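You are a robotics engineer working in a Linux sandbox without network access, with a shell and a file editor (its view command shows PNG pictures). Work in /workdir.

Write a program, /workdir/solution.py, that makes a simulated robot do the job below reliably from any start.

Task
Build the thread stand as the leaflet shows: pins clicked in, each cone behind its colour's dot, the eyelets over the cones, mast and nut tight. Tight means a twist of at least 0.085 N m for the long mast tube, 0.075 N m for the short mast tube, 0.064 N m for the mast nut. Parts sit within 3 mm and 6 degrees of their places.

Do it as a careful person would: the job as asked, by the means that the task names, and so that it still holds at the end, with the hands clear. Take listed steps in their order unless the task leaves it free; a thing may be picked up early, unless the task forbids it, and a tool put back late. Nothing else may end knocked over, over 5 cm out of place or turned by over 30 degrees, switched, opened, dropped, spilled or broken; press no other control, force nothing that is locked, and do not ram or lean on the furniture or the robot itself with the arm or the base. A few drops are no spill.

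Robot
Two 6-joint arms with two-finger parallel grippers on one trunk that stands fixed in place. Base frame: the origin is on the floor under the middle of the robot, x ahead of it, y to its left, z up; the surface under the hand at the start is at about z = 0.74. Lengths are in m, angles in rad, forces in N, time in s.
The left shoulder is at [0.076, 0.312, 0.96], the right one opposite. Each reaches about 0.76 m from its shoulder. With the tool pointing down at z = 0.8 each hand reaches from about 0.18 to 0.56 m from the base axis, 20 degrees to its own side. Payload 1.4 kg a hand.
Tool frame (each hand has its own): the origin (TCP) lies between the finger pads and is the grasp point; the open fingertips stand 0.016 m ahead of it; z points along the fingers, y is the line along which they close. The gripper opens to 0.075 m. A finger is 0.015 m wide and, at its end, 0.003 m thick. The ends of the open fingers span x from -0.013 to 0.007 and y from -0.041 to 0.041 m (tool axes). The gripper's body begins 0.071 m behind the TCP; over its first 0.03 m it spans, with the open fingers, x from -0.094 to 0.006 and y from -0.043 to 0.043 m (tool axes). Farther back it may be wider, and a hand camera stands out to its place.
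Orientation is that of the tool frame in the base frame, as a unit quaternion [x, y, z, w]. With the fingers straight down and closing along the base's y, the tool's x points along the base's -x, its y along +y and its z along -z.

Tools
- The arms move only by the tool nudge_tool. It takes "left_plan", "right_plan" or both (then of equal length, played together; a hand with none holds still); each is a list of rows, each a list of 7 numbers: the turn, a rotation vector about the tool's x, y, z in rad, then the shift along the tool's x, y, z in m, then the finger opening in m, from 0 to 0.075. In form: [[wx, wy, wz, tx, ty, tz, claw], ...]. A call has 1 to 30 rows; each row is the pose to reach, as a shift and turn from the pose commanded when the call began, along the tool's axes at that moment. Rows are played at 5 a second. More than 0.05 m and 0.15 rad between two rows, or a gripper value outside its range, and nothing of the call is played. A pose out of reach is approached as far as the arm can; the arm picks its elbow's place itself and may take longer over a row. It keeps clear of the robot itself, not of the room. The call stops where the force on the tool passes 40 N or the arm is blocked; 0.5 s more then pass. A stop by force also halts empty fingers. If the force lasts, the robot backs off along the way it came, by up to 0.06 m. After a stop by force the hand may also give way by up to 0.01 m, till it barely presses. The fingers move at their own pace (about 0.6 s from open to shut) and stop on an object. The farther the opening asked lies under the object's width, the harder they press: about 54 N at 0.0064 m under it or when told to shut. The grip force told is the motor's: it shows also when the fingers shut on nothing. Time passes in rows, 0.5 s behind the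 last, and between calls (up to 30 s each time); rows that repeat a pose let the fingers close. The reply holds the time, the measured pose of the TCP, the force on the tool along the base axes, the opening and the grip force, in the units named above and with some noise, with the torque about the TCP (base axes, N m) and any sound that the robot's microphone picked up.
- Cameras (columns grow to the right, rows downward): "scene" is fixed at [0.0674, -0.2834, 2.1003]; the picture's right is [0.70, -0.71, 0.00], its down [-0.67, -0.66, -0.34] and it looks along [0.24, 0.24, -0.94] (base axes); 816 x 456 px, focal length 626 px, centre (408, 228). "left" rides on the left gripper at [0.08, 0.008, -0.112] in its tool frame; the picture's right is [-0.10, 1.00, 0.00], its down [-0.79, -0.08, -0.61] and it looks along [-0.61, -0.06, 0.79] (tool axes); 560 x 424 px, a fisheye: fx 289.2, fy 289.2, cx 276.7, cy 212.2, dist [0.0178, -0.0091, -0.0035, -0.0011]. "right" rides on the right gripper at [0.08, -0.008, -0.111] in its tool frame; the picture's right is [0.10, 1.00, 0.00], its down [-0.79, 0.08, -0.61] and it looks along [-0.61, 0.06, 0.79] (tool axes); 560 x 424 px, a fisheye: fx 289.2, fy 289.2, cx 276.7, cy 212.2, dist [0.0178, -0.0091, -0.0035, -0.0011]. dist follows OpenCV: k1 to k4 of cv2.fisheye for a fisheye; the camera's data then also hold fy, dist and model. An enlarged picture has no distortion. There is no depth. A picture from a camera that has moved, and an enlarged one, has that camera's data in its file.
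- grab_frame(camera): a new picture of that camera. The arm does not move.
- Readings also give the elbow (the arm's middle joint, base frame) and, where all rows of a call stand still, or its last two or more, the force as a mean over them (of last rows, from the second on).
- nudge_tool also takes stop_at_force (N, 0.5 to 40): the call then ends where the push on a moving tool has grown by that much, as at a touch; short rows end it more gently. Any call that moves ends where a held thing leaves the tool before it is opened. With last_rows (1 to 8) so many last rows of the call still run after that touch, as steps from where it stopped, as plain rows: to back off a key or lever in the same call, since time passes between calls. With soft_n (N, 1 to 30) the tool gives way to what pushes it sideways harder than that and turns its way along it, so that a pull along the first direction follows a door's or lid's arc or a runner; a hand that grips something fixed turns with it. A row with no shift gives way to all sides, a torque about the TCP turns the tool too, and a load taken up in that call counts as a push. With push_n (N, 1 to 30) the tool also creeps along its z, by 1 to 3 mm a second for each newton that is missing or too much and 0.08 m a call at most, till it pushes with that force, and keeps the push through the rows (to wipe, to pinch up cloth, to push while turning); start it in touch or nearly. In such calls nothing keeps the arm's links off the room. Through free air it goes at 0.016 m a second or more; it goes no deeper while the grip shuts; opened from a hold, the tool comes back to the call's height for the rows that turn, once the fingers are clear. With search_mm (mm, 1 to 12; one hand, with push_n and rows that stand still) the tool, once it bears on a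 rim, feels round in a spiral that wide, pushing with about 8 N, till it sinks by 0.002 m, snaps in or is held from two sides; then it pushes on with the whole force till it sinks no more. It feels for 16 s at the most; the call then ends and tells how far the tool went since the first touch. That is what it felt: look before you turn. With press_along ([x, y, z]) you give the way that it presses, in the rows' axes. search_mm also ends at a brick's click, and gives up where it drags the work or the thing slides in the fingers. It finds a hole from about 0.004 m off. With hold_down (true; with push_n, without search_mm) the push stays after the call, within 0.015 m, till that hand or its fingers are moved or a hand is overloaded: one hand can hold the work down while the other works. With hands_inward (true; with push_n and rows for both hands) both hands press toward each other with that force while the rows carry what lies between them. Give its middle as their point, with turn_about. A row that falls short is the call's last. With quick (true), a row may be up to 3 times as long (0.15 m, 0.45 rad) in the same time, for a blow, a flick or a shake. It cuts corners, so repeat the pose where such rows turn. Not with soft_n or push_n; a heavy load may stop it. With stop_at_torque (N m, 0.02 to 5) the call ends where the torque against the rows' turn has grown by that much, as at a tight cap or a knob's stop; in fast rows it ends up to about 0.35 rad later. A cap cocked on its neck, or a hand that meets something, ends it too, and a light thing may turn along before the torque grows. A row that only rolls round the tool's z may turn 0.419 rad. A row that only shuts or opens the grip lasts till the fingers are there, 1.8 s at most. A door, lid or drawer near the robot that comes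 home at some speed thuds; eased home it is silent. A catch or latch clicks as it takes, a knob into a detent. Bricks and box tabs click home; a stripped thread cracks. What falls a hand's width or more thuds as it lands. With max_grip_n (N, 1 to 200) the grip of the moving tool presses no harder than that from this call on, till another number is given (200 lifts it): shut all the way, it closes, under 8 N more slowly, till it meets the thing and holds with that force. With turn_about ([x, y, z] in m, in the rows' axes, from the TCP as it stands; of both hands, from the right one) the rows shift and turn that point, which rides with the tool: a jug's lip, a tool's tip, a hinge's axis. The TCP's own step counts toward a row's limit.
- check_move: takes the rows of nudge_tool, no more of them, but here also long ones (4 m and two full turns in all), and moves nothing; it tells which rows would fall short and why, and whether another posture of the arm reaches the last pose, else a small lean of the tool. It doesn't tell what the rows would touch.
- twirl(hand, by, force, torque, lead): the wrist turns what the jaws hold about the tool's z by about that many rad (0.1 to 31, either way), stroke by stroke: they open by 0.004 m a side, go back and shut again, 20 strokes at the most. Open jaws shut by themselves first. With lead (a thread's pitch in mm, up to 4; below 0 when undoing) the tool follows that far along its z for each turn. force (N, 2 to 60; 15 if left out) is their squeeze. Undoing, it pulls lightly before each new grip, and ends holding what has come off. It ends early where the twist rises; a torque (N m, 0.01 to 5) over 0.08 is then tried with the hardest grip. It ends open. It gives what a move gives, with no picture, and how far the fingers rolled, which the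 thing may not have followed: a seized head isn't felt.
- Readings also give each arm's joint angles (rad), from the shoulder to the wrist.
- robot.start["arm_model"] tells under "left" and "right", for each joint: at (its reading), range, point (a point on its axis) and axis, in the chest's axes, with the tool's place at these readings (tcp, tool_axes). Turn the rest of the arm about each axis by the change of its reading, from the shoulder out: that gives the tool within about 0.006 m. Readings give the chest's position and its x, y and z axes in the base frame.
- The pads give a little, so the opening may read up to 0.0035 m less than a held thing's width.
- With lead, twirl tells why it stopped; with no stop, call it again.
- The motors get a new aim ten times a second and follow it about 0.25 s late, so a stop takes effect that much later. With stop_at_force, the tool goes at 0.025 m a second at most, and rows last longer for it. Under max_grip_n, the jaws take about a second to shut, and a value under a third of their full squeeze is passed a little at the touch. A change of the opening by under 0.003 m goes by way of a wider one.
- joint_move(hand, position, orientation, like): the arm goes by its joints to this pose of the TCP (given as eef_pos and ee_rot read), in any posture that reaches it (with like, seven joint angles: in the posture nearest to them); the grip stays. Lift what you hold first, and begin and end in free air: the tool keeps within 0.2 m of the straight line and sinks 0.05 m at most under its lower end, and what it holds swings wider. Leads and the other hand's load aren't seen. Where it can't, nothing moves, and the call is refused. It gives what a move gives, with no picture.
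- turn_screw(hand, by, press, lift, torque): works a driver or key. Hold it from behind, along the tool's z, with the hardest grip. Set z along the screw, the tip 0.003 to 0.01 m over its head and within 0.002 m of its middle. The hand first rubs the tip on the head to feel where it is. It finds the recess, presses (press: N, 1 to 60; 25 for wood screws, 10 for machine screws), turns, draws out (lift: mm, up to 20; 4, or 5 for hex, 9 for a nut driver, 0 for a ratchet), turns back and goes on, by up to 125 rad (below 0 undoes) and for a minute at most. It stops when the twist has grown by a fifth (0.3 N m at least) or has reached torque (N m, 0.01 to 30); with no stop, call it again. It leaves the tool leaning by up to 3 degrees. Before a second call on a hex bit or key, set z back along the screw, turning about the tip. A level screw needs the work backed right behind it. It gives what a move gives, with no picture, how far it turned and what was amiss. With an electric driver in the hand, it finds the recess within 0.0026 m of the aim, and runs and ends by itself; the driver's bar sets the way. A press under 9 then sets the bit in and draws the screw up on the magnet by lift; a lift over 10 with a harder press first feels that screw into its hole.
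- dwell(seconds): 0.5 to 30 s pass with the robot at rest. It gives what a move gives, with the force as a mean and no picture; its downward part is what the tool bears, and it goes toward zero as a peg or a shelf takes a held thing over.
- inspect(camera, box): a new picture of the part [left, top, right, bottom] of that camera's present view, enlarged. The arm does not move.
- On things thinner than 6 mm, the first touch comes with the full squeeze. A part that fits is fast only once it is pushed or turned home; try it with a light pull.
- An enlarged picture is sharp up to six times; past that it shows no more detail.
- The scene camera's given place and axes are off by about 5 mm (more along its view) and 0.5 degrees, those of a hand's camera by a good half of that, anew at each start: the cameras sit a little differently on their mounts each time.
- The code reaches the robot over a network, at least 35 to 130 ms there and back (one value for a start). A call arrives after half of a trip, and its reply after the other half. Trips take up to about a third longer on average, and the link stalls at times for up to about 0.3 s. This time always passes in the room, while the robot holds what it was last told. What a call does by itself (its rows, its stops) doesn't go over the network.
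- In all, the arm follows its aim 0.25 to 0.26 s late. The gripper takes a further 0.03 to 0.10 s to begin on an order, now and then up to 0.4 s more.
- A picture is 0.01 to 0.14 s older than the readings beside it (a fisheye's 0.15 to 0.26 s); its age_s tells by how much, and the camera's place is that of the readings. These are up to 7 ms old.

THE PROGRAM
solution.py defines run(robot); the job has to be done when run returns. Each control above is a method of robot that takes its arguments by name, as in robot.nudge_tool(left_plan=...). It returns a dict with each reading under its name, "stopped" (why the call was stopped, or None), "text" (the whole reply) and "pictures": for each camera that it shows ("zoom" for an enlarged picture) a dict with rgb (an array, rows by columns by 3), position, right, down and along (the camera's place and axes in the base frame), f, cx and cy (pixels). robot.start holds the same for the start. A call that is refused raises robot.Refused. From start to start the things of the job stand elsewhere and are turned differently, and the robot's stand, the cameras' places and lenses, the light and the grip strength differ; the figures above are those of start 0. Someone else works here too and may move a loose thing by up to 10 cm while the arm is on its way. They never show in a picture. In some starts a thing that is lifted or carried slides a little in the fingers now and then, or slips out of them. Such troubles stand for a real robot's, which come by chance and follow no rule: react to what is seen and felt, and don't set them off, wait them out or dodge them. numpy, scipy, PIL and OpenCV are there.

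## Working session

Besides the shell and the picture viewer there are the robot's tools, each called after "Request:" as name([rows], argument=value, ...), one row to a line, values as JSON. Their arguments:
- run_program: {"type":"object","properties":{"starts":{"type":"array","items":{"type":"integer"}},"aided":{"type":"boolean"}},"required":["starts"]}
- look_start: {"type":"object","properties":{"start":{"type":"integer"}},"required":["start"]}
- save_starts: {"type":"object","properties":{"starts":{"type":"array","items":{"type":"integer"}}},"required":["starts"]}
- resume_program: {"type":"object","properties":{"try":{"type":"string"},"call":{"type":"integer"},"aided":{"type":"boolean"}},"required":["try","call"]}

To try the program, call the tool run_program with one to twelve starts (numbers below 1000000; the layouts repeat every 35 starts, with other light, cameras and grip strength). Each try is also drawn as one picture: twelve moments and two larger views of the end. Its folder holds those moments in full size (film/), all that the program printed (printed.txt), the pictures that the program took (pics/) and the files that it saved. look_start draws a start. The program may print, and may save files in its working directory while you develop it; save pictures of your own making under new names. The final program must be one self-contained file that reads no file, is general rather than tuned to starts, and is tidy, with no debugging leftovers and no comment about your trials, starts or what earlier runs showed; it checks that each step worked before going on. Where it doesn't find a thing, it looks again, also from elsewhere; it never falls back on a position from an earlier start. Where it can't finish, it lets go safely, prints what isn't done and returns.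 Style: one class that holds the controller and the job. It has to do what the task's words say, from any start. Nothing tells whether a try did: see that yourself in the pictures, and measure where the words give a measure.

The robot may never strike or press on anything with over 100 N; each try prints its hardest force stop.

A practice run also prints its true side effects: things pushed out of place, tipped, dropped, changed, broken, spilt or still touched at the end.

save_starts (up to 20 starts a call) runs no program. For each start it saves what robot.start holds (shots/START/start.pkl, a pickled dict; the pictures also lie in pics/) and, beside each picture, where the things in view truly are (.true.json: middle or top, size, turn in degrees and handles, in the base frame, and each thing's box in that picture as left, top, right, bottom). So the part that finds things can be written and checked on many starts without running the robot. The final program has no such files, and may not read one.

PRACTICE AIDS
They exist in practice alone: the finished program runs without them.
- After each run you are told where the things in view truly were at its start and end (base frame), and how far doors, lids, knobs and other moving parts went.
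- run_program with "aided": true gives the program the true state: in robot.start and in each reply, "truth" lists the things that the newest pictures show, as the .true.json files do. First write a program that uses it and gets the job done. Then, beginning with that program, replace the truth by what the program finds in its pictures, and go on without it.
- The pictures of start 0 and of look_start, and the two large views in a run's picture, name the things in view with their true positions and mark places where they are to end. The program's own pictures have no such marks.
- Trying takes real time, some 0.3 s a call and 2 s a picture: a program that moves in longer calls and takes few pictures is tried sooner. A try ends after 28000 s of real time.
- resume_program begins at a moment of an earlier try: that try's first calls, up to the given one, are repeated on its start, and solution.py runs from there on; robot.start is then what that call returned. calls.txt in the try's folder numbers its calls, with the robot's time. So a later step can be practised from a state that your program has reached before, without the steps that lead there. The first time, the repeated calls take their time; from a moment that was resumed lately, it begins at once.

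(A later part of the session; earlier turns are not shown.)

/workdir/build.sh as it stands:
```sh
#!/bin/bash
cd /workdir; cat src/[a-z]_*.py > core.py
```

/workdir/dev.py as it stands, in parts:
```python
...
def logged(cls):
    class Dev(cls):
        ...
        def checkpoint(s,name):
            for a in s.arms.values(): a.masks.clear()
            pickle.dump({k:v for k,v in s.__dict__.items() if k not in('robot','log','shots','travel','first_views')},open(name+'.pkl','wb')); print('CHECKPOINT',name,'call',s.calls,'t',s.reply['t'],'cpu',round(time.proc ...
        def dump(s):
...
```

```bash
cd /workdir; cat src/o_job*.py 2>/dev/null | head -n 700; ls src
```

```text
    # ------------------------------------------------------------ taking up and putting down

    def holds(self, side):
        return not self.slipped and self.gap(side) > 0.4 * HANDLING[self.arms[side].held.kind].width

    def sight(self, side, part, frame, more=()):
        """An enlarged picture of a part in a pose, with what may hide it there."""
        return self.zoom(side, [*carry(frame, SHAPES[part.kind].cloud), *more], 25), self.screens(side, [part])

    def pick_up(self, plan):
        """Takes up a part as planned, after a last look at it. True if the hand then holds it."""
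        part, side, arm = plan.part, plan.side, self.arms[plan.side]
        handling, shape, frame = HANDLING[part.kind], SHAPES[part.kind], plan.tool @ inverse(plan.grasp)
        self.park(OTHER[side])
        if not self.travel(side, plan.tool @ pose(-STAND_OFF * UP), plan.opening):
            arm.barred.append(plan.tool)
            return False
        usual = np.array(slides(0.0025, 0.0025, 0.001) + sways(part, frame, 0.03))
        fit = fit_either(shape, frame, [self.sight(side, part, frame)], usual, usual * [1.5, 1.5, 3, 1.7, 1.7, 1.7])
        print('  pick', side, 'at', mm(frame[:3, 3]), 'axis', frame[:3, 2].round(2), 'fit', mm(fit.frame[:3, 3] - frame[:3, 3]), round(fit.share, 2), round(fit.seen))  #DBG
        hold = plan.grasp[2, 3] * UP
        confirmed = part.doubted is not None and np.abs((frame - part.doubted)[:3, 2:] * [1, 30]).max() < 0.18
        if fit.share > 0.3:
            frame = (fit.frame if part.kind == 'arm' else settled(shape, fit.frame) if lies(frame)
                     else shifted(frame, carry(fit.frame, hold) - carry(frame, hold)))
            frame = shifted(frame, max(0, carry(fit.frame - frame, hold)[2]) * UP) if is_rod(shape) else frame
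        elif fit.seen > 10 and not confirmed:
            part.doubted = frame
            self.find_again(part, frame[:3, 3])
            return False
        part.doubted, tool = None, frame @ plan.grasp
        shut = self.close_in(side, tool, STAND_OFF) and self.play(side, [self.aim(side)] * 3, 0.0, max_grip_n=handling.squeeze)
        print('  shut', mm(self.gap(side)), self.reply[side + '_finger_force'], mm(self.tool(side)[:3, 3] - tool[:3, 3]), 'trim', mm(arm.trim), self.tr(part, frame))  #DBG
        if not (shut and 0.4 * handling.width < self.gap(side) < handling.width + 0.007):
            arm.barred.append(plan.tool)
            self.draw_back(side, plan.opening)
            self.find_again(part, frame[:3, 3])
            return False
        part.frame, part.grip, arm.held, self.slipped = frame, inverse(self.tool(side)) @ frame, part, False
        part.grip[1, 3] -= carry(part.grip, hold)[1]
        self.lift(side)
        return True

    def lift(self, side):
        """Lifts the held part until it is clear: straight up, or slanting away where it stands close under the robot's trunk."""
        part = self.arms[side].held
        under = outside(self.trunk(side), carry(part.frame, SHAPES[part.kind].cloud) + LIFT * UP).min() < 0.012
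        tools = shifted(self.aim(side), np.outer([0.003, 0.01, 0.02, *np.arange(LIFT, 0.12, 0.015)], [0.6 * under, 0, 1]))
        clear = self.clearance(side, tools[3:], self.gap(side), self.surroundings(side), part) > 0.006
        self.play(side, tools[:4 + np.argmax(clear & (self.joints_for(side, tools[3:])[1] > 0.02))])

    def draw_back(self, side, opening):
        """Eases off, opens the fingers and draws them back."""
        tool = self.tool(side)
        self.play(side, [tool])
        self.play(side, [tool] * 3 + list(tool @ pose(np.outer([-0.1, -0.3, -0.6, -1, -1], STAND_OFF * UP))), opening)

    def let_go(self, side):
        part = self.arms[side].held
        part.frame, self.arms[side].held = self.frame_of(part), None
        self.draw_back(side, HANDLING[part.kind].opening)

    def spun_grasps(self, part):
        """The grasps that the present grip on a part amounts to, as the part may be turned any way about its axis."""
        return pose(turn=about(2, np.arange(0, 1 if part.kind == 'arm' else 360, 5) * DEG)) @ inverse(part.grip)

    def set_down(self, side, frames):
        """Puts the held part down in the first of some resting poses that it can be brought to."""
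        part = self.arms[side].held
        self.park(OTHER[side])
        for frame in frames:
            tools = (frame if part.kind == 'arm' else levelled(frame)) @ self.spun_grasps(part)
            efforts = self.efforts(side, part, tools[None], HANDLING[part.kind].opening, LIFT)[0]
            tool = tools[efforts.argmin()]
            if efforts.min() < np.inf and self.travel(side, shifted(tool, LIFT * UP)) and self.holds(side):
                depth = REST_DEPTH * (frame is part.home)
                self.come_down(side, tool @ part.grip, depth, (0.025, 0.016, 0.01, 0.006))
                spot = self.enter(side, tool @ part.grip, depth, PECKS) if depth else tool @ part.grip
                if spot is not None:
                    for height in (0.003, 0, -0.003):
                        self.feed(side, spot, height, 0)
                    self.let_go(side)
                    part.frame = shifted(part.frame, (spot - part.frame)[2, 3] * UP)
            if self.arms[side].held is None or not self.holds(side):
                return
        raise RuntimeError('there is no place to put down the %s' % part.kind)

    # ------------------------------------------------------------ bringing a part to its seat

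    def stacked_at(self, seat):
        """The seated parts on a seat's axis."""
        return [part for part in self.parts if part.seat is not None and np.allclose(part.seat[:2, 3], seat[:2, 3])]

    def guide_of(self, errand):
        """The seated part that another one goes onto; None for a hole."""
        return next((part for part in self.stacked_at(errand.seat) if part.kind == errand.guide), None)

    def find_guide(self, view, errand):
        """Where the top of a part's guide is due, and by how much a view shows it elsewhere (None if it does not show)."""
        guide, due = self.guide_of(errand), carry(self.plate, errand.seat[:3, 3] * [1, 1, 0])
        if guide is None:
            marks = carry(self.plate, MARKS)
            free = ~blocked(self.screens(view.side), view.pose[:3, 3], marks + 0.001 * UP, 0.002).any(axis=1)
            hits, pixels = measure_marks(view, [k for k in np.argsort(np.linalg.norm(marks - due, axis=1))[:4] if free[k]])
            print('   marks', view.side, list(map(int, hits)), mm(on_level(view, pixels, marks[hits, 2:]) - marks[hits]).tolist() if hits else '')  #DBG
            return due, on_level(view, pixels[0], marks[hits[0], 2]) - marks[hits[0]] if hits else None
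        shape, frame = SHAPES[guide.kind], self.frame_of(guide)
        fit = fit_shape(shape, frame, [(view, self.screens(view.side, [guide]))],
                        slides(0.0025, 0.0025, 0.001) + sways(guide, frame, 0.015))
        due = carry(frame, shape.height * UP)
        print('   guide', view.side, guide.kind, mm(carry(fit.frame, shape.height * UP) - due), round(fit.share, 2), round(fit.seen))  #DBG
        return due, carry(fit.frame, shape.height * UP) - due if fit.share > 0.33 else None

    def look_down(self, side, errand):
        """A sight of the held part together with the mouth of its guide, and that mouth's place."""
        part, guide = self.arms[side].held or self.arms[OTHER[side]].held, self.guide_of(errand)
        mouth = carry(self.plate, errand.seat[:3, 3] + errand.depth * UP)
        top = mouth if guide is None else carry(self.frame_of(guide), SHAPES[guide.kind].height * UP)
        more = [top - 0.03 * UP] if guide else [*(top + circle(4, 0.012)), top - [0.045, 0, 0]]
        return self.sight(side, part, self.frame_of(part), more), top

    def line_up(self, side, errand):
        """Measures with both cameras how the held part stands to its guide, and corrects the grip by it.
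        Gives how far off its model this arm finds the guide."""
        part, other = self.arms[side].held, OTHER[side]
        shape, frame, tool = SHAPES[part.kind], self.frame_of(part), self.tool(side)
        own, top = self.look_down(side, errand)
        due, offset = self.find_guide(own[0], errand)
        sights, offset = ([], np.zeros(3)) if offset is None else ([own], offset)
        eyes, points = [view.pose[:3, 3] for view, _ in sights], np.array([top, frame[:3, 3] - 0.005 * UP])
        while len(sights) < 2 and len(eyes) < 3 and self.look_at([other], points, [part, *self.stacked_at(errand.seat)], eyes, (15, 25, 35, 50)):
            view, screens = self.look_down(other, errand)[0]
            eyes.append(view.pose[:3, 3])
            seen = self.find_guide(view, errand)[1]
            if seen is not None:
                sights.append((redirected(view, due + seen, due + offset), screens))
        self.park(other)
        if len(sights) < 2 and not any(sight is own for sight in sights):
            sights.append(own)
        usual = slides(0.002, 0.002, 0.002) + sways(part, frame, 0.03)
        pivot = np.r_[np.cross(tool[:3, 1], carry(frame, shape.middle) - tool[:3, 3]), tool[:3, 1]]
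        slid = usual + [0.2 * pivot] + [[*0.006 * tool[:3, k], 0, 0, 0] for k in (0, 2)]
        fit = fit_either(shape, frame, sights, usual, slid)
        fit = fit_lengthwise(shape, fit, sights, usual) if is_rod(shape) else fit
        print('   held', len(sights), *[(mm(f.frame[:3, 3] - frame[:3, 3]).tolist(), (f.frame[:2, 2] / DEG).round(1).tolist(), round(float(f.share), 2), round(f.seen)) for f in (fit,)], self.tr(part, fit.frame))  #DBG
        if fit.share > 0.3:
            part.grip = inverse(tool) @ fit.frame
        return offset

    def hover(self, side, errand):
        """Brings the held part over its guide. Gives its seat, turned as suits the hand, and how far above it to let go."""
        part = self.arms[side].held
        for _ in range(4):
            grasps = self.spun_grasps(part)
            efforts, early = (row[0] for row in self.seat_efforts(side, part, errand, grasps[None]))
            k, before = efforts.argmin(), part.grip
            seat = self.plate @ errand.seat @ grasps[k] @ part.grip
            print('  hover', round(efforts[k], 2), early[k], 'heading', round(np.degrees(np.arctan2(*(seat @ inverse(before))[[0, 1], 1] * [-1, 1]))))  #DBG
            if efforts[k] == np.inf or not self.travel(side, shifted(seat, (errand.depth + HOVER) * UP) @ inverse(part.grip)) or not self.holds(side):
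                break
            self.come_down(side, seat, errand.depth, (HOVER, HOVER - 0.002, HOVER - 0.004))
            seat = shifted(seat, self.line_up(side, errand))
            if apart(before, part.grip)[0] < 0.007 and np.linalg.norm(before[:3, 2] - part.grip[:3, 2]) < 4 * DEG:
                return seat, early[k]
        return None, None

    def feed(self, side, seat, height, gains):
        """Brings the held part to a height over a pose, and gives the height that it has got to."""
        arm = self.arms[side]
        self.steer(side, shifted(seat, height * UP) @ inverse(arm.held.grip), np.array(gains))
        print('   feed', mm(height), mm(self.frame_of(arm.held)[:3, 3] - seat[:3, 3]), (self.frame_of(arm.held)[:2, 2] / DEG).round(1), self.reply[side + '_force'], mm(arm.trim))  #DBG
        return (self.frame_of(arm.held) - seat)[2, 3]

    def come_down(self, side, seat, depth, heights):
        """Lowers the held part through free air, ever more nearly over the mouth of its seat."""
        for height in heights:
            self.feed(side, seat, depth + height, (0.6, 0.6, 0.5))

    def enter(self, side, seat, depth, pecks):
        """Sets the held part down on one spot after another until it sinks into the mouth of its seat.
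        Gives the seat as shifted to that spot, or None."""
        arm = self.arms[side]
        for spot in shifted(seat, pecks):
            for height in (0.005, 0.003):
                self.feed(side, spot, depth + height, (0.6, 0.6, 0))
            in_air, height, reached = arm.trim, 0.001, 0.001
            while height > min(reached, 0.001) - 0.0058 and reached > -0.0025:
                reached = self.feed(side, spot, depth + height, (0.5, 0.5, 0) if height > -0.002 else 0) - depth
                height -= 0.002
            if not self.holds(side):
                break
            if reached <= -0.0025:
                return spot
            print('   PECK')  #DBG
            self.peek(side, arm.held)  #DBG
            arm.trim = in_air
            self.feed(side, spot, depth + 0.008, 0)
        return None

    def bear_down(self, side, tools, force):
        """Takes the tool through poses while the foot of the held part pushes down with a force."""
        arm = self.arms[side]
        angles = [pushing(arm, q, arm.held.grip[:3, 3], force) for q in self.joints_for(side, np.array(tools))[0]]
        self.play(side, true_frames(arm, np.array(angles), arm.fit)[0])

    def wiggle(self, side, tool, radius):
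        """Takes the held part round a circle and twists it to and fro, as far as there is room, to free it where it binds."""
        part, phase = self.arms[side].held, np.arange(12) * np.pi / 5.5
        foot, around = (tool @ part.grip)[:3, 3], self.surroundings(side)
        for twist in np.array([0] if HANDLING[part.kind].thread else [3] if part.kind == 'arm' else [12, 8, 4]) * DEG:
            ends = swung(self.tool(side), foot, np.array([0, -twist, twist]))
            clear = self.clearance(side, ends, self.gap(side), around)
            if clear.min() > min(0.005, clear[0] - 0.001) and self.joints_for(side, ends)[1].min() > 0.01:
                break
        print('   WIGGLE')  #DBG
        self.bear_down(side, [tool, *shifted(swung(tool, foot, twist * np.sin(2 * phase)), radius * about(2, phase)[:, :, 0]), tool], 2)

    def slide_home(self, side, seat, depth, end):
        """Lowers the held part along its guide to a height over its seat. True if it got there."""
        arm, trim = self.arms[side], self.arms[side].trim
        for height in (*np.arange(depth - 0.012, end, -0.008), end - 0.002):
            for radius in (0.002, 0.003, 0.004, None):
                reached = self.feed(side, seat, height, (0.2, 0.2, 0))
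                if reached < max(height + 0.004, end + 0.002):
                    break
                arm.trim = trim
                if radius is None or not self.holds(side):
                    return False
                self.wiggle(side, shifted(seat, (reached - 0.001) * UP) @ inverse(arm.held.grip), radius)
        arm.trim = trim
        return self.holds(side)

    def press_home(self, side, seat, depth):
        """Presses the held pin into its hole, harder and harder. True if it clicked."""
        part, clicks, height, force = self.arms[side].held, self.clicks, depth - 0.005, 2
        while force < 13 and height > -0.006 and self.clicks == clicks:
            self.bear_down(side, [shifted(seat, height * UP) @ inverse(part.grip)] * 2, force)
            reached = (self.frame_of(part) - seat)[2, 3]
            print('   press', mm(height), force, mm(self.frame_of(part)[:3, 3] - seat[:3, 3]), (self.frame_of(part)[:2, 2] / DEG).round(1), self.reply[side + '_force'])  #DBG
            height, force = min(height, reached - 0.001), force + (1 if reached < height else 2.5)
        self.feed(side, seat, height, 0)
        return self.clicks > clicks

    def lower(self, side, errand, seat, end, pecks):
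        """Brings the held part from over its guide down to a height over its seat. True if it got there."""
        self.come_down(side, seat, errand.depth, (0.013, 0.01, 0.007))
        if errand.guide is None:
            due, offset = self.find_guide(self.look_down(side, errand)[0][0], errand)
            print('   second look', None if offset is None else mm(due + offset - seat[:3, 3])[:2])  #DBG
            seat = seat if offset is None else shifted(seat, (due + offset - seat[:3, 3]) * [1, 1, 0])
        seat = self.enter(side, seat, errand.depth, pecks)
        if seat is None:
            return False
        return self.press_home(side, seat, errand.depth) if errand.kind == 'pin' else self.slide_home(side, seat, errand.depth, end)

    def mount(self, side, errand):
        """Puts the held part on its seat and lets go. Where it will not go on, it stays in the hand."""
        part = self.arms[side].held
        thread = HANDLING[part.kind].thread
        for count in (7, 7, 19, 19):
            seat, early = self.hover(side, errand)
            if seat is None:
                return
            if self.lower(side, errand, seat, thread.run if thread else early, PECKS[:count]):
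                if thread:
                    self.play(side, swung(self.aim(side), seat[:3, 3], -np.arange(1, 7) * 0.13), stop_at_torque=0.2)
                self.let_go(side)
                part.seat = errand.seat
                return
            if not self.holds(side):
                return
            rise = (seat - self.frame_of(part))[2, 3] + errand.depth + HOVER
            self.play(side, shifted(self.tool(side), np.outer(np.linspace(0, rise, 6), UP)))

    def seen_at(self, side, part, frame):
        """Looks whether a part is in a pose, if need be from more sides. Gives where it is; None if it is not about there."""
        shape, sights, best = SHAPES[part.kind], [], Record(share=0.3, frame=None)
        moves = slides(0.002, 0.002, 0.003) + sways(part, frame, 0.02)
        for attempt in range(3):
            if attempt:
                eyes = [view.pose[:3, 3] for view, _ in sights]
                side = self.look_at(SIDES, carry(frame, shape.middle[None]), self.stacked_at(part.seat), eyes, (15, 25, 35, 50))
            if side:
                sights.append(self.sight(side, part, frame))
                fit = fit_views(shape, frame, sights, moves)
                best = fit if fit.share > min(best.share, 0.4) else best
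                print('  seen', side, mm(fit.frame[:3, 3] - frame[:3, 3]), (spin_of(fit.frame[:3, :3] @ frame[:3, :3].T) / DEG).round(1), round(fit.share, 2), round(fit.seen), self.tr(part, frame))  #DBG
            if best.share > 0.38 and not self.amiss(part, best.frame, frame):
                break
        return best.frame

    def amiss(self, part, frame, due):
        """Whether a part that is seen in a pose has not gone all the way down, or is turned from where it belongs."""
        proud = frame[2, 3] - due[2, 3] > (0.0035 if HANDLING[part.kind].thread else 0.006)
        return proud or (part.kind == 'arm' and abs(turned_by(frame, due)) > 2 * DEG)

    # ------------------------------------------------------------ tightening

    def stroke(self, side, tools, opening):
        """Turns what the fingers pinch through some poses, lets go there and comes back. The fingers slip once it is tight.
        Gives the twist that they last bore: the torque before they open, less the joints' friction that is left after."""
        self.play(side, tools[1:], pace=0.08)
        twist = self.reply[side + '_wrist_torque'][2]
        print('   stroke', len(tools), mm(self.gap(side)), self.reply[side + '_finger_force'], twist, self.reply[side + '_force'], mm(self.tool(side)[:3, 3] - tools[-1][:3, 3]), mm(self.arms[side].trim), end=' ')  #DBG
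        self.play(side, [self.aim(side)] * 2, opening)
        twist -= self.reply[side + '_wrist_torque'][2]
        print('twist %.2f' % twist, [(t['name'][:6], t['yaw']) for t in self.truth if t['centre'][2] > 0.82 and 'cone' not in t['name']])  #DBG
        self.play(side, tools[::-1], pace=0.13)
        self.make_up(side, tools[0], 0.4)
        return twist

    def tighten(self, part):
        """Turns a threaded part, stroke by stroke, until the fingers have twice slipped at well over the twist that is asked."""
        handling, plan = HANDLING[part.kind], self.plan_strokes(part)
        thread, side, seat, sights = handling.thread, plan.side, self.frame_of(part), []
        loose = shifted(seat, thread.run * UP)
        self.park(OTHER[side])
        for grasp in plan.grasps[[-1, 0]]:
            if not self.travel(side, pose(seat[:3, 3]) @ grasp @ pose(-0.035 * UP), handling.opening):
                raise RuntimeError('the %s cannot be reached for turning' % part.kind)
            self.play(side, [self.aim(side)] * 2)
            sights.append(self.sight(side, part, loose))
        fit = fit_either(SHAPES[part.kind], loose, sights, *(slides(0.0025, 0.0025, z) + sways(part, loose, 0.015) for z in (0.001, 0.004)))
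        seen = fit.frame if fit.share > 0.35 else seat
        foot = [*carry(seen, handling.hold[0] * UP)[:2], max(seat[2, 3], seen[2, 3] - thread.run - 0.001)]
        tools = shifted(pose(foot) @ plan.grasps, np.outer(np.linspace(0.0005, -0.0005, len(plan.grasps)), UP))
        print('  tighten', side, len(tools), mm(fit.frame[:3, 3] - loose[:3, 3]), round(fit.share, 2), self.tr(part, seat))  #DBG
        turns, twists, steady = 0.0, [], self.close_in(side, tools[0], 0.035)
        while steady and sum(twist > TIGHT for twist in twists[-4:]) < 2:
            self.play(side, [tools[0]] * 2, 0.0, max_grip_n=thread.squeeze * (1.4 if turns > thread.turns + 0.8 else 1))
            steady = turns < 1.6 * thread.turns + 1 and abs(self.gap(side) - handling.width) < 0.005
            if steady:
                sweep = tools[:max(6, int(2 * np.pi * (thread.turns - turns) / STROKE_STEP) * (max(twists[-2:], default=0) < TIGHT))]
                twists.append(self.stroke(side, sweep, handling.opening))
                turns += (len(sweep) - 1) * STROKE_STEP / (2 * np.pi)
        self.draw_back(side, handling.opening)
        print('The %s has borne a twist of %.2f N m.' % (part.kind, max(twists[-4:], default=0)))
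        if not steady or turns > 0.8 * thread.turns:
            return steady
        frame = self.seen_at(side, part, seat)
        return frame is not None and not self.amiss(part, frame, seat)

    def locate_plate(self):
        """Measures anew where the plate stands, since turning the mast may shift it a little."""
        eyes = []
        for _ in range(3):
            side = self.look_at(SIDES, MARKS[:4], (), eyes, (45, 55, 65))
            if side:
                view = self.take(side)
                eyes.append(view.pose[:3, 3])
                hits, pixels = match_marks(view)
                hits, pixels = (hits, pixels) if hits else measure_marks(view, range(4))
                if len(hits) >= 3:
                    seen, due = on_level(view, pixels, 0), MARKS[hits]
                    turn = about(2, np.angle(np.vdot(*((points - points.mean(axis=0))[:, :2] @ [1, 1j] for points in (due, seen)))))
                    self.plate = pose(seen.mean(axis=0) - turn @ due.mean(axis=0), turn)
                    print('  plate', side, len(hits), mm(self.plate[:3, 3]), np.degrees(spin_of(turn)[2]).round(2))  #DBG
                    return

    def find_heading(self, part):
        """Looks from two sides how far the guide arm is turned on the mast. Gives its pose; None if it does not show."""
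        due, sights = self.frame_of(part), []
        sweep = carry(due, circle(8, 0.11))
        for _ in range(2):
            side = self.look_at(SIDES, sweep, self.stacked_at(part.seat), [view.pose[:3, 3] for view, _ in sights], (15, 25, 35, 50, 65))
            if side:
                sights.append(self.sight(side, part, due, sweep))
        fit = max((fit_views(SHAPES['arm'], frame, sights, slides(0.002, 0.002, 0.002) + tilts(0.01, 0.01, 0.06))
                   for frame in swung(due, due[:3, 3], np.arange(-90, 91, 6) * DEG)), key=lambda one: one.share)
        print('  heading', len(sights), mm(fit.frame[:3, 3] - due[:3, 3]), (spin_of(fit.frame[:3, :3] @ due[:3, :3].T) / DEG).round(1), round(fit.share, 2), self.tr(part, fit.frame))  #DBG
        return fit.frame if fit.share > 0.3 else None

    def swing_back(self, part, frame):
        """Pinches the bar of the guide arm, which is turned to some pose, and swings it about the mast to where it belongs."""
        handling, seat, axis = HANDLING['arm'], part.seat, frame[:3, 3]
        angles = np.linspace(0, turned_by(self.frame_of(part), frame), 10)
        ways = np.array([swung(tool, axis, angles) for tool in frame @ BAR_PINCHES])
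        efforts = np.array([[self.efforts(side, part, ways[:, ::3], gap, LIFT) for gap in (handling.opening, BAR_WIDTH)]
                            for side in SIDES]).max(axis=(1, 3))
        hand, k = np.unravel_index(efforts.argmin(), efforts.shape)
        side, tools, part.frame, part.seat = SIDES[hand], ways[k], frame, None
        self.park(OTHER[side])
        if efforts.min() < CRAMPED and self.travel(side, tools[0] @ pose(-STAND_OFF * UP), handling.opening):
            shut = self.close_in(side, tools[0], STAND_OFF) and self.play(side, [self.aim(side)] * 3, 0.0, max_grip_n=handling.squeeze)
            if shut and abs(self.gap(side) - BAR_WIDTH) < 0.004:
                self.play(side, tools, pace=0.05)
                self.steer(side, tools[-1])
                self.steer(side, tools[-1], 0)
                print('  swung', side, k, mm(self.gap(side)), mm(self.tool(side)[:3, 3] - tools[-1][:3, 3]), self.reply[side + '_force'], [(t['name'][:6], t['yaw']) for t in self.truth if t['centre'][2] > 0.82 and 'cone' not in t['name']])  #DBG
            self.draw_back(side, handling.opening)
        part.seat = seat

    def align_eyelets(self, tight_nut=None):
        """Sees to it that the eyelets are over the cones. True once they are seen there.
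        Under a tight nut the guide arm is swung only clockwise, since the other way would undo the mast."""
        part = next(part for part in self.parts if part.kind == 'arm')
        for tries_left in (3, 2, 1, 0):
            frame = self.find_heading(part)
            if frame is None:
                continue
            turn = turned_by(frame, self.frame_of(part))
            if abs(turn) < (5 if tight_nut else 3) * DEG:
                return True
            if tries_left and (turn > 0 or not tight_nut):
                print('The guide arm is turned by %.0f degrees.' % (turn / DEG))
                self.swing_back(part, frame)
                if tight_nut and not self.tighten(tight_nut):
                    break
        return False

    def fasten(self, part):
        """Draws a threaded part tight; the nut so that the eyelets stay over the cones."""
        if part.kind == 'nut':
            self.align_eyelets()
        if not (self.tighten(part) or self.tighten(part)):
            raise RuntimeError('the %s does not draw tight' % part.kind)
        self.locate_plate()
        if part.kind == 'nut' and not self.align_eyelets(part):
            raise RuntimeError('the eyelets are not seen to be over the cones')

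    # ------------------------------------------------------------ the job

    def fit_part(self, errand):
        """Does one step of the leaflet, and sees to it that it worked."""
        thread = HANDLING[errand.kind].thread
        for _ in range(TRIES):
            self.keep_watch()
            plan = self.plan(errand)
            part, side, arm = plan.part, plan.side, self.arms[plan.side]
            print(errand.name, 't', self.reply['t'], 'call', self.calls, side, 'lean', round(np.degrees(np.arccos(-plan.grasp[2, 2]))), round(plan.effort, 1), [mm(f[:3, 3]) for f in plan.stages[:1]], 'ROUGH' * plan.rough)  #DBG
            if not self.pick_up(plan):
                continue
            if self.holds(side) and not plan.stages:
                self.mount(side, errand)
            if arm.held and self.holds(side):
                self.set_down(side, itertools.chain(plan.stages, self.resting_places(part)))
            if arm.held:
                print('The %s has slipped out of the hand.' % errand.name)
            if arm.held or plan.rough or lies(self.frame_of(part)):
                place, arm.held = self.frame_of(part)[:3, 3], None
                self.find_again(part, place)
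            if part.seat is None:
                continue
            if part.kind == 'pin':
                return
            due = shifted(self.frame_of(part), (thread.run if thread else 0) * UP)
            frame = self.seen_at(side, part, due)
            if frame is None:
                self.find_again(part, due[:3, 3])
            elif self.amiss(part, frame, due):
                part.frame, part.seat = frame, None
            else:
                if thread:
                    self.fasten(part)
                return
        raise RuntimeError('the %s does not go to its seat' % errand.name)

    def withdraw(self):
        """Puts down whatever is still held, and takes both hands clear."""
        for side, arm in self.arms.items():
            try:
                if arm.held and self.holds(side):
                    self.set_down(side, self.resting_places(arm.held))
                self.park(side)
            except (RuntimeError, self.robot.Refused) as trouble:
                print('While withdrawing: %s.' % trouble)

    def build(self):
        left_to_do = list(ERRANDS)
        try:
            self.take_stock()
            self.stocked()  #DBG
            while left_to_do:
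                self.fit_part(left_to_do[0])
                print('Done: %s.' % left_to_do.pop(0).name)
                self.checkpoint('e%d' % (len(ERRANDS) - len(left_to_do)))  #DBG
        except (RuntimeError, self.robot.Refused) as trouble:
            print('Stopped: %s. Not done: %s.' % (trouble, ', '.join(errand.name for errand in left_to_do)))
        self.withdraw()


def run(robot):
    ThreadStandBuilder(robot).build()
a_geom.py
b_marks.py
c_shapes.py
d_finding.py
e_kit.py
m_class.py
n_plan.py
o_job.py
```

```bash
cd /workdir; sed -i "s/'travel','first_views')/'travel','first_views','fasten')/" dev.py; grep -n "first_views','fasten" dev.py | cut -c1-120; rm -rf /tmp/tickets; bash build.sh; python -c "import dev; print('ok')"; cat solution.py
```

```text
60:            pickle.dump({k:v for k,v in s.__dict__.items() if k not in('robot','log','shots','travel','first_views','
ok
import sys; sys.path.insert(0,'/workdir')
from dev import *
def run(robot): session(robot,askew2)
```

Request:
run_program(starts=[561,582,594], aided=true)

```text
start 561: the program ran to its end; ended at 1113 s after 577 calls; force stops 0; side effects: none; picture: runs/039_start561/film.png
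truly, at the start (base frame, m): cone holder middle [0.298, 0.25, 0.763], turned -159.0 degrees; cone holder middle [0.319, 0.034, 0.768], turned -150.0 degrees; cone holder middle [0.297, 0.163, 0.762], turned 140.0 degrees; cone holder middle [0.513, 0.318, 0.757], turned 78.0 degrees; overlock cone middle [0.45, -0.295, 0.801], turned -90.0 degrees; overlock cone middle [0.365, -0.21, 0.801], turned -90.0 degrees; overlock cone middle [0.365, -0.295, 0.801], turned -90.0 degrees; overlock cone middle [0.45, -0.21, 0.801], turned -90.0 degrees; thread guide arm middle [0.387, -0.03, 0.766], turned -90.0 degrees; spool pin middle [0.51, 0.15, 0.801], turned -90.0 degrees; spool pin middle [0.51, 0.198, 0.801], turned -90.0 degrees; spool pin middle [0.56, 0.174, 0.801], turned -90.0 degrees; spool pin middle [0.56, 0.222, 0.801], turned -90.0 degrees; long mast tube middle [0.55, -0.21, 0.814], turned -90.0 degrees; short mast tube middle [0.55, -0.28, 0.803], turned -90.0 degrees; mast nut middle [0.58, 0.25, 0.758], turned -90.0 degrees
truly, at the end (base frame, m): cone holder middle [0.298, 0.25, 0.763], turned -159.0 degrees; cone holder middle [0.319, 0.034, 0.768], turned -150.0 degrees; cone holder middle [0.296, 0.163, 0.762], turned 140.0 degrees; cone holder middle [0.513, 0.318, 0.757], turned 78.0 degrees; overlock cone middle [0.45, -0.295, 0.801], turned -90.0 degrees; overlock cone middle [0.365, -0.21, 0.801], turned -90.0 degrees; overlock cone middle [0.365, -0.295, 0.801], turned -90.0 degrees; overlock cone middle [0.45, -0.21, 0.801], turned -90.0 degrees; thread guide arm middle [0.529, -0.031, 0.971], turned -92.0 degrees; spool pin middle [0.51, 0.15, 0.801], turned -90.0 degrees; spool pin middle [0.51, 0.198, 0.801], turned -90.0 degrees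; spool pin middle [0.56, 0.174, 0.801], turned -90.0 degrees; spool pin middle [0.56, 0.222, 0.801], turned -90.0 degrees; long mast tube middle [0.548, -0.031, 0.833], turned -86.0 degrees; short mast tube middle [0.548, -0.031, 0.936], turned -72.0 degrees; mast nut middle [0.548, -0.031, 0.985], turned 148.0 degrees

start 582: the program ran to its end; ended at 664 s after 363 calls; force stops 0; side effects: none; picture: runs/039_start582/film.png
truly, at the start (base frame, m): cone holder middle [0.47, 0.327, 0.757], turned -113.0 degrees; cone holder middle [0.508, 0.235, 0.757], turned 31.0 degrees; cone holder middle [0.184, 0.301, 0.764], turned -23.0 degrees; cone holder middle [0.406, 0.308, 0.762], turned 75.0 degrees; overlock cone middle [0.3, -0.295, 0.801], turned -90.0 degrees; overlock cone middle [0.215, -0.21, 0.801], turned -90.0 degrees; overlock cone middle [0.215, -0.295, 0.801], turned -90.0 degrees; overlock cone middle [0.3, -0.21, 0.801], turned -90.0 degrees; thread guide arm middle [0.237, -0.03, 0.766], turned -90.0 degrees; spool pin middle [0.36, 0.15, 0.801], turned -90.0 degrees; spool pin middle [0.36, 0.198, 0.801], turned -90.0 degrees; spool pin middle [0.41, 0.174, 0.801], turned -90.0 degrees; spool pin middle [0.41, 0.222, 0.801], turned -90.0 degrees; long mast tube middle [0.4, -0.21, 0.814], turned -90.0 degrees; short mast tube middle [0.4, -0.28, 0.803], turned -90.0 degrees; mast nut middle [0.43, 0.25, 0.758], turned -90.0 degrees
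truly, at the end (base frame, m): cone holder middle [0.47, 0.327, 0.757], turned -113.0 degrees; cone holder middle [0.508, 0.235, 0.757], turned 31.0 degrees; cone holder middle [0.184, 0.301, 0.764], turned -23.0 degrees; cone holder middle [0.406, 0.308, 0.762], turned 75.0 degrees; overlock cone middle [0.3, -0.295, 0.801], turned -90.0 degrees; overlock cone middle [0.215, -0.21, 0.801], turned -90.0 degrees; overlock cone middle [0.215, -0.295, 0.801], turned -90.0 degrees; overlock cone middle [0.3, -0.21, 0.801], turned -90.0 degrees; thread guide arm middle [0.378, -0.031, 0.971], turned -90.0 degrees; spool pin middle [0.36, 0.15, 0.801], turned -90.0 degrees; spool pin middle [0.36, 0.198, 0.801], turned -90.0 degrees; spool pin middle [0.41, 0.174, 0.801], turned -90.0 degrees; spool pin middle [0.41, 0.222, 0.801], turned -90.0 degrees; long mast tube middle [0.398, -0.03, 0.833], turned -80.0 degrees; short mast tube middle [0.398, -0.03, 0.936], turned -51.0 degrees; mast nut middle [0.542, 0.147, 0.747], turned -104.0 degrees
truly, parts that move: white mailer left inner wall turns from 90 (shut) to 0 (open) degrees: 0 at the start, 0 to 0 on the way, 0 at the end

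start 594: the program ran to its end; ended at 1089 s after 555 calls; force stops 0; side effects: none; picture: runs/039_start594/film.png
truly, at the start (base frame, m): cone holder middle [0.508, 0.392, 0.757], turned -87.0 degrees; cone holder middle [0.38, 0.318, 0.768], turned -116.0 degrees; cone holder middle [0.45, 0.376, 0.757], turned 72.0 degrees; cone holder middle [0.293, 0.207, 0.762], turned -179.0 degrees; overlock cone middle [0.45, -0.245, 0.801], turned -90.0 degrees; overlock cone middle [0.365, -0.16, 0.801], turned -90.0 degrees; overlock cone middle [0.351, -0.246, 0.801], turned 105.0 degrees; overlock cone middle [0.45, -0.16, 0.801], turned -90.0 degrees; thread guide arm middle [0.387, 0.02, 0.766], turned -90.0 degrees; spool pin middle [0.51, 0.2, 0.801], turned -90.0 degrees; spool pin middle [0.51, 0.248, 0.801], turned -90.0 degrees; spool pin middle [0.56, 0.224, 0.801], turned -90.0 degrees; spool pin middle [0.56, 0.272, 0.801], turned -90.0 degrees; long mast tube middle [0.55, -0.16, 0.814], turned -90.0 degrees; short mast tube middle [0.55, -0.23, 0.803], turned -90.0 degrees; mast nut middle [0.58, 0.3, 0.758], turned -90.0 degrees
truly, at the end (base frame, m): cone holder middle [0.508, 0.392, 0.757], turned -87.0 degrees; cone holder middle [0.38, 0.318, 0.768], turned -116.0 degrees; cone holder middle [0.45, 0.376, 0.757], turned 72.0 degrees; cone holder middle [0.292, 0.207, 0.762], turned -178.0 degrees; overlock cone middle [0.45, -0.245, 0.801], turned -90.0 degrees; overlock cone middle [0.365, -0.16, 0.801], turned -90.0 degrees; overlock cone middle [0.351, -0.246, 0.801], turned 105.0 degrees; overlock cone middle [0.45, -0.16, 0.801], turned -90.0 degrees; thread guide arm middle [0.527, 0.021, 0.971], turned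 -89.0 degrees; spool pin middle [0.51, 0.2, 0.801], turned -90.0 degrees; spool pin middle [0.51, 0.248, 0.801], turned -90.0 degrees; spool pin middle [0.56, 0.224, 0.801], turned -90.0 degrees; spool pin middle [0.56, 0.272, 0.801], turned -90.0 degrees; long mast tube middle [0.548, 0.022, 0.833], turned -100.0 degrees; short mast tube middle [0.548, 0.022, 0.936], turned -120.0 degrees; mast nut middle [0.548, 0.022, 0.985], turned -174.0 degrees
```

```bash
cd /workdir; for s in 561 582 594; do echo == $s; sed -n '/DONE 14/,$p' runs/039_start$s/out.txt | grep -v "feed\|   stroke" | cut -c1-260 | tail -n 45; done
```

```text
== 561
   watch cone green 1 0.59 TRUE [0. 0. 0.] tilt 0 yaw -90
   watch cone red 1 0.61 TRUE [0. 0. 0.] tilt 0 yaw -90
   watch cone blue 1 0.63 TRUE [0. 0. 0.] tilt 0 yaw -90
   watch holder None 1 0.74 TRUE [0. 0. 0.] tilt 21 yaw -159
   watch holder None 2 0.8 TRUE [0. 0. 0.] tilt 0 yaw -150
   watch holder None 1 0.74 TRUE [-1.  0.  0.] tilt 20 yaw 140
   watch holder None 1 0.76 TRUE [0. 0. 0.] tilt 0 yaw 78
nut t 579.5 call 304 left lean 52 4.3 [] 
  pick left at [ 75. 280. -18.] axis [-0. -0.  1.] fit [-0.  -1.4 -4.2] 0.54 39
  shut 23.7 21.6 [ 0.1 -0.8 -0.6] trim [ 0.4 -0.8 -1.7] TRUE [-0.3  1.1  5.2] tilt 4 yaw -92
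  hover 1.8 0.0 heading -31
   guide left short tube [ 2.4  1.4 -0. ] 0.63 26
   guide right short tube [1.1 1.8 0.8] 0.64 37
   held 2 ([-2.8, 1.6, 2.5], [2.0, 5.3], 0.6, 45) TRUE [-4.7 -3.1  0.5] tilt 5 yaw -43
  hover 2.8 0.0 heading -41
   guide left short tube [3.8 2.  0.6] 0.54 25
   held 1 ([-0.4, -0.2, 0.0], [1.4, -1.4], 0.82, 24) TRUE [-5.2 -3.6  0.7] tilt 2 yaw -53
   PECK
   PECK
   PECK
   PECK
   PECK
   PECK
   PECK
  hover 2.7 0.0 heading -41
   guide left short tube [ 1.2  1.6 -0.2] 0.59 26
   held 1 ([1.3, 0.8, -1.6], [-1.1, -8.5], 0.85, 24) TRUE [-4.3 -0.6  1.5] tilt 8 yaw -53
  hover 1.87 0.0 heading -36
   guide left short tube [ 2.7  1.9 -0.7] 0.7 23
   guide right short tube [1.3 0.7 0.7] 0.66 45
   held 2 ([-1.6, 1.3, -0.0], [0.3, -0.5], 0.8, 37) TRUE [-3.6 -3.6  1.3] tilt 2 yaw -48
  seen left [ 4.6  0.5 -2.5] [-0.6  0.8 -0. ] 0.39 39 TRUE [-1.1 -1.1 -0. ] tilt 0 yaw -91
ASKEW 20 [('thread', -90.0, 0, [529.0, -31.0, 971.0]), ('long m', -86.0, 0, [549.0, -31.0, 833.0]), ('short ', -72.0, 0, [549.0, -31.0, 936.0]), ('mast n', -91.0, 0, [549.0, -31.0, 991.0])]
  swung left 38 10.8 [ 2.1 -0.4  1.4] [3.5, -1.0, 1.5] [('thread', -71.0), ('long m', -86.0), ('short ', -72.0), ('mast n', -91.0)]
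  heading 2 [ 2.5  2.3 -0.4] [ 0.2  1.5 20.3] 0.61 TRUE [-3.  -3.3 -0.1] tilt 0 yaw -71
The guide arm is turned by 20 degrees.
  swung left 39 11.4 [ 1.2 -0.6  0.1] [3.3, 0.7, 1.8] [('thread', -91.0), ('long m', -86.0), ('short ', -72.0), ('mast n', -91.0)]
  heading 2 [ 4.4 -0.5 -1.6] [ 0.2  1.1 -0.5] 0.69 TRUE [-4.7 -1.   1.2] tilt 0 yaw -91
  tighten right 13 [0.7 0.3 0.5] 0.53 TRUE [-1.1 -1.1  6. ] tilt 0 yaw -91
The nut has borne a twist of 0.22 N m.
  plate right 7 [-0.7 -2.3  0. ] -0.73
  heading 2 [ 5.4  2.8 -1. ] [-0.1  0.7 -0.8] 0.64 TRUE [-4.7 -1.5  0.7] tilt 0 yaw -92
DONE 15
CHECKPOINT d15 call 576 t 1103.3 cpu 34
[('thread', -92.0, 0, [529.0, -31.0, 971.0]), ('long m', -86.0, 0, [548.0, -31.0, 833.0]), ('short ', -72.0, 0, [548.0, -31.0, 936.0]), ('mast n', 148.0, 0, [548.0, -31.0, 985.0])]
== 582
DONE 14
CHECKPOINT d14 call 280 t 521.9 cpu 11
   watch cone yellow 1 0.59 TRUE [0. 0. 0.] tilt 0 yaw -90
   watch cone green 0 0.0 TRUE [0. 0. 0.] tilt 0 yaw -90
   watch cone red 0 0.0 TRUE [0. 0. 0.] tilt 0 yaw -90
   watch cone blue 1 0.6 TRUE [0. 0. 0.] tilt 0 yaw -90
   watch holder None 1 0.74 TRUE [0. 0. 0.] tilt 0 yaw -113
   watch holder None 1 0.72 TRUE [0. 0. 0.] tilt 0 yaw 31
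   watch holder None 0 0.0 TRUE [ 0.  0. -0.] tilt 29 yaw -23
   watch holder None 1 0.71 TRUE [0. 0. 0.] tilt 20 yaw 75
nut t 525.6 call 283 left lean 45 2.8 [] 
  pick left at [ 75. 280. -18.] axis [ 0. -0.  1.] fit [ 0.1  2.6 -1.2] 0.5 39
  shut 22.9 27.3 [-0.2 -0.2 -0.5] trim [ 0.2 -0.9 -0.1] TRUE [-0.6 -2.   1.2] tilt 0 yaw -90
  hover 1.09 0.0 heading -60
   !! call 295 t 543.9 stopped in row 15 (left hand): the held thing left the tool; the commanded pose is now the measured one
   heard thud call 295
The nut has slipped out of the hand.
Looking for the nut again.
   cand nut None [-167.  343.  -18.] 38 0.52 TRUE [ 353.7 -166.5   -4. ] tilt 0 yaw -104
    closer ('left', 'right') 0 [-166.7  343.5  -18. ] 37 0.00 TRUE [ 353.7 -166.5   -4. ] tilt 0 yaw -104
   watch cone yellow 1 0.6 TRUE [0. 0. 0.] tilt 0 yaw -90
   watch cone green 0 0.0 TRUE [0. 0. 0.] tilt 0 yaw -90
   watch cone red 0 0.0 TRUE [0. 0. 0.] tilt 0 yaw -90
   watch cone blue 1 0.59 TRUE [0. 0. 0.] tilt 0 yaw -90
   watch holder None 1 0.75 TRUE [0. 0. 0.] tilt 0 yaw -113
   watch holder None 1 0.71 TRUE [0. 0. 0.] tilt 0 yaw 31
   watch holder None 0 0.0 TRUE [ 0.  0. -0.] tilt 29 yaw -23
   watch holder None 1 0.73 TRUE [0. 0. 0.] tilt 20 yaw 75
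Traceback (most recent call last):
  File "/workdir/dev.py", line 67, in session
    try: fn(b)
         ~~^^^
  File "/workdir/dev.py", line 159, in askew2
    for k in (0,1,14,15): b.fit_part(ERRANDS[k]); print('DONE',k); b.checkpoint('d%d'%k)
                          ~~~~~~~~~~^^^^^^^^^^^^
  File "/workdir/core.py", line 2342, in fit_part
    plan = self.plan(errand)
  File "/workdir/core.py", line 1892, in plan
    raise RuntimeError('no grip reaches the %s and its seat' % errand.name)
RuntimeError: no grip reaches the nut and its seat
== 594
DONE 14
CHECKPOINT d14 call 329 t 616.8 cpu 11
   watch cone yellow 1 0.66 TRUE [0. 0. 0.] tilt 0 yaw -90
   watch cone green 1 0.64 TRUE [0. 0. 0.] tilt 0 yaw -90
   watch cone red 1 0.63 TRUE [0. 0. 0.] tilt 0 yaw 105
   watch cone blue 1 0.65 TRUE [0. 0. 0.] tilt 0 yaw -90
   watch holder None 1 0.74 TRUE [0. 0. 0.] tilt 0 yaw -87
   watch holder None 1 0.74 TRUE [0. 0. 0.] tilt 0 yaw -116
   watch holder None 1 0.69 TRUE [0. 0. 0.] tilt 0 yaw 72
   watch holder None 1 0.73 TRUE [-1.  0.  0.] tilt 17 yaw -178
nut t 621.1 call 332 left lean 52 5.1 [] 
  pick left at [ 75. 280. -18.] axis [ 0. -0.  1.] fit [ 1.6  1.3 -1.4] 0.54 39
  shut 23.0 21.8 [-0.  -0.2 -0.8] trim [1.6 1.7 0.2] TRUE [-1.5 -1.5  1.4] tilt 0 yaw -90
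  hover 2.0 0.0 heading -30
   guide left short tube [ 1.6  3.2 -1. ] 0.62 24
   guide right short tube [ 2.4 -0.7  0. ] 0.52 35
   held 2 ([-1.1, 1.0, -0.1], [0.6, -0.1], 0.82, 41) TRUE [-3.2 -1.8  0. ] tilt 0 yaw -50
  seen left [4.4 2.7 0.7] [ 1.4  1.1 -0. ] 0.65 38 TRUE [-1.2  0.9 -0. ] tilt 0 yaw -94
ASKEW -7 [('thread', -90.0, 0, [528.0, 21.0, 971.0]), ('long m', -100.0, 0, [548.0, 21.0, 833.0]), ('short ', -120.0, 0, [548.0, 21.0, 936.0]), ('mast n', -94.0, 0, [548.0, 21.0, 991.0])]
  swung right 17 11.1 [0.5 0.9 0.5] [4.9, 1.0, 0.9] [('thread', -98.0), ('long m', -100.0), ('short ', -120.0), ('mast n', -94.0)]
  heading 2 [ 4.1  3.  -0.8] [ 0.2  1.2 -7.4] 0.6 TRUE [-4.6 -1.7  0.3] tilt 0 yaw -97
The guide arm is turned by -7 degrees.
  swung right 18 11.0 [-0.8  0.4  0.2] [-4.9, -0.6, 0.5] [('thread', -89.0), ('long m', -100.0), ('short ', -120.0), ('mast n', -93.0)]
  heading 2 [3.1 3.3 0.6] [0.4 1.2 1.1] 0.54 TRUE [-3.4 -1.9 -1. ] tilt 0 yaw -89
  tighten left 11 [ 3.9  1.3 -0.7] 0.63 TRUE [-1.2  0.9  6. ] tilt 0 yaw -93
The nut has borne a twist of 0.30 N m.
  plate left 7 [-1.3  2.5  0. ] 0.38
  heading 2 [ 2.4 -2.3 -0.8] [0.2 2.1 0.8] 0.67 TRUE [-3.4  0.9  0. ] tilt 0 yaw -89
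DONE 15
CHECKPOINT d15 call 554 t 1079.7 cpu 32
[('thread', -89.0, 0, [527.0, 21.0, 971.0]), ('long m', -100.0, 0, [548.0, 22.0, 833.0]), ('short ', -120.0, 0, [548.0, 22.0, 936.0]), ('mast n', -174.0, 0, [548.0, 22.0, 985.0])]
```

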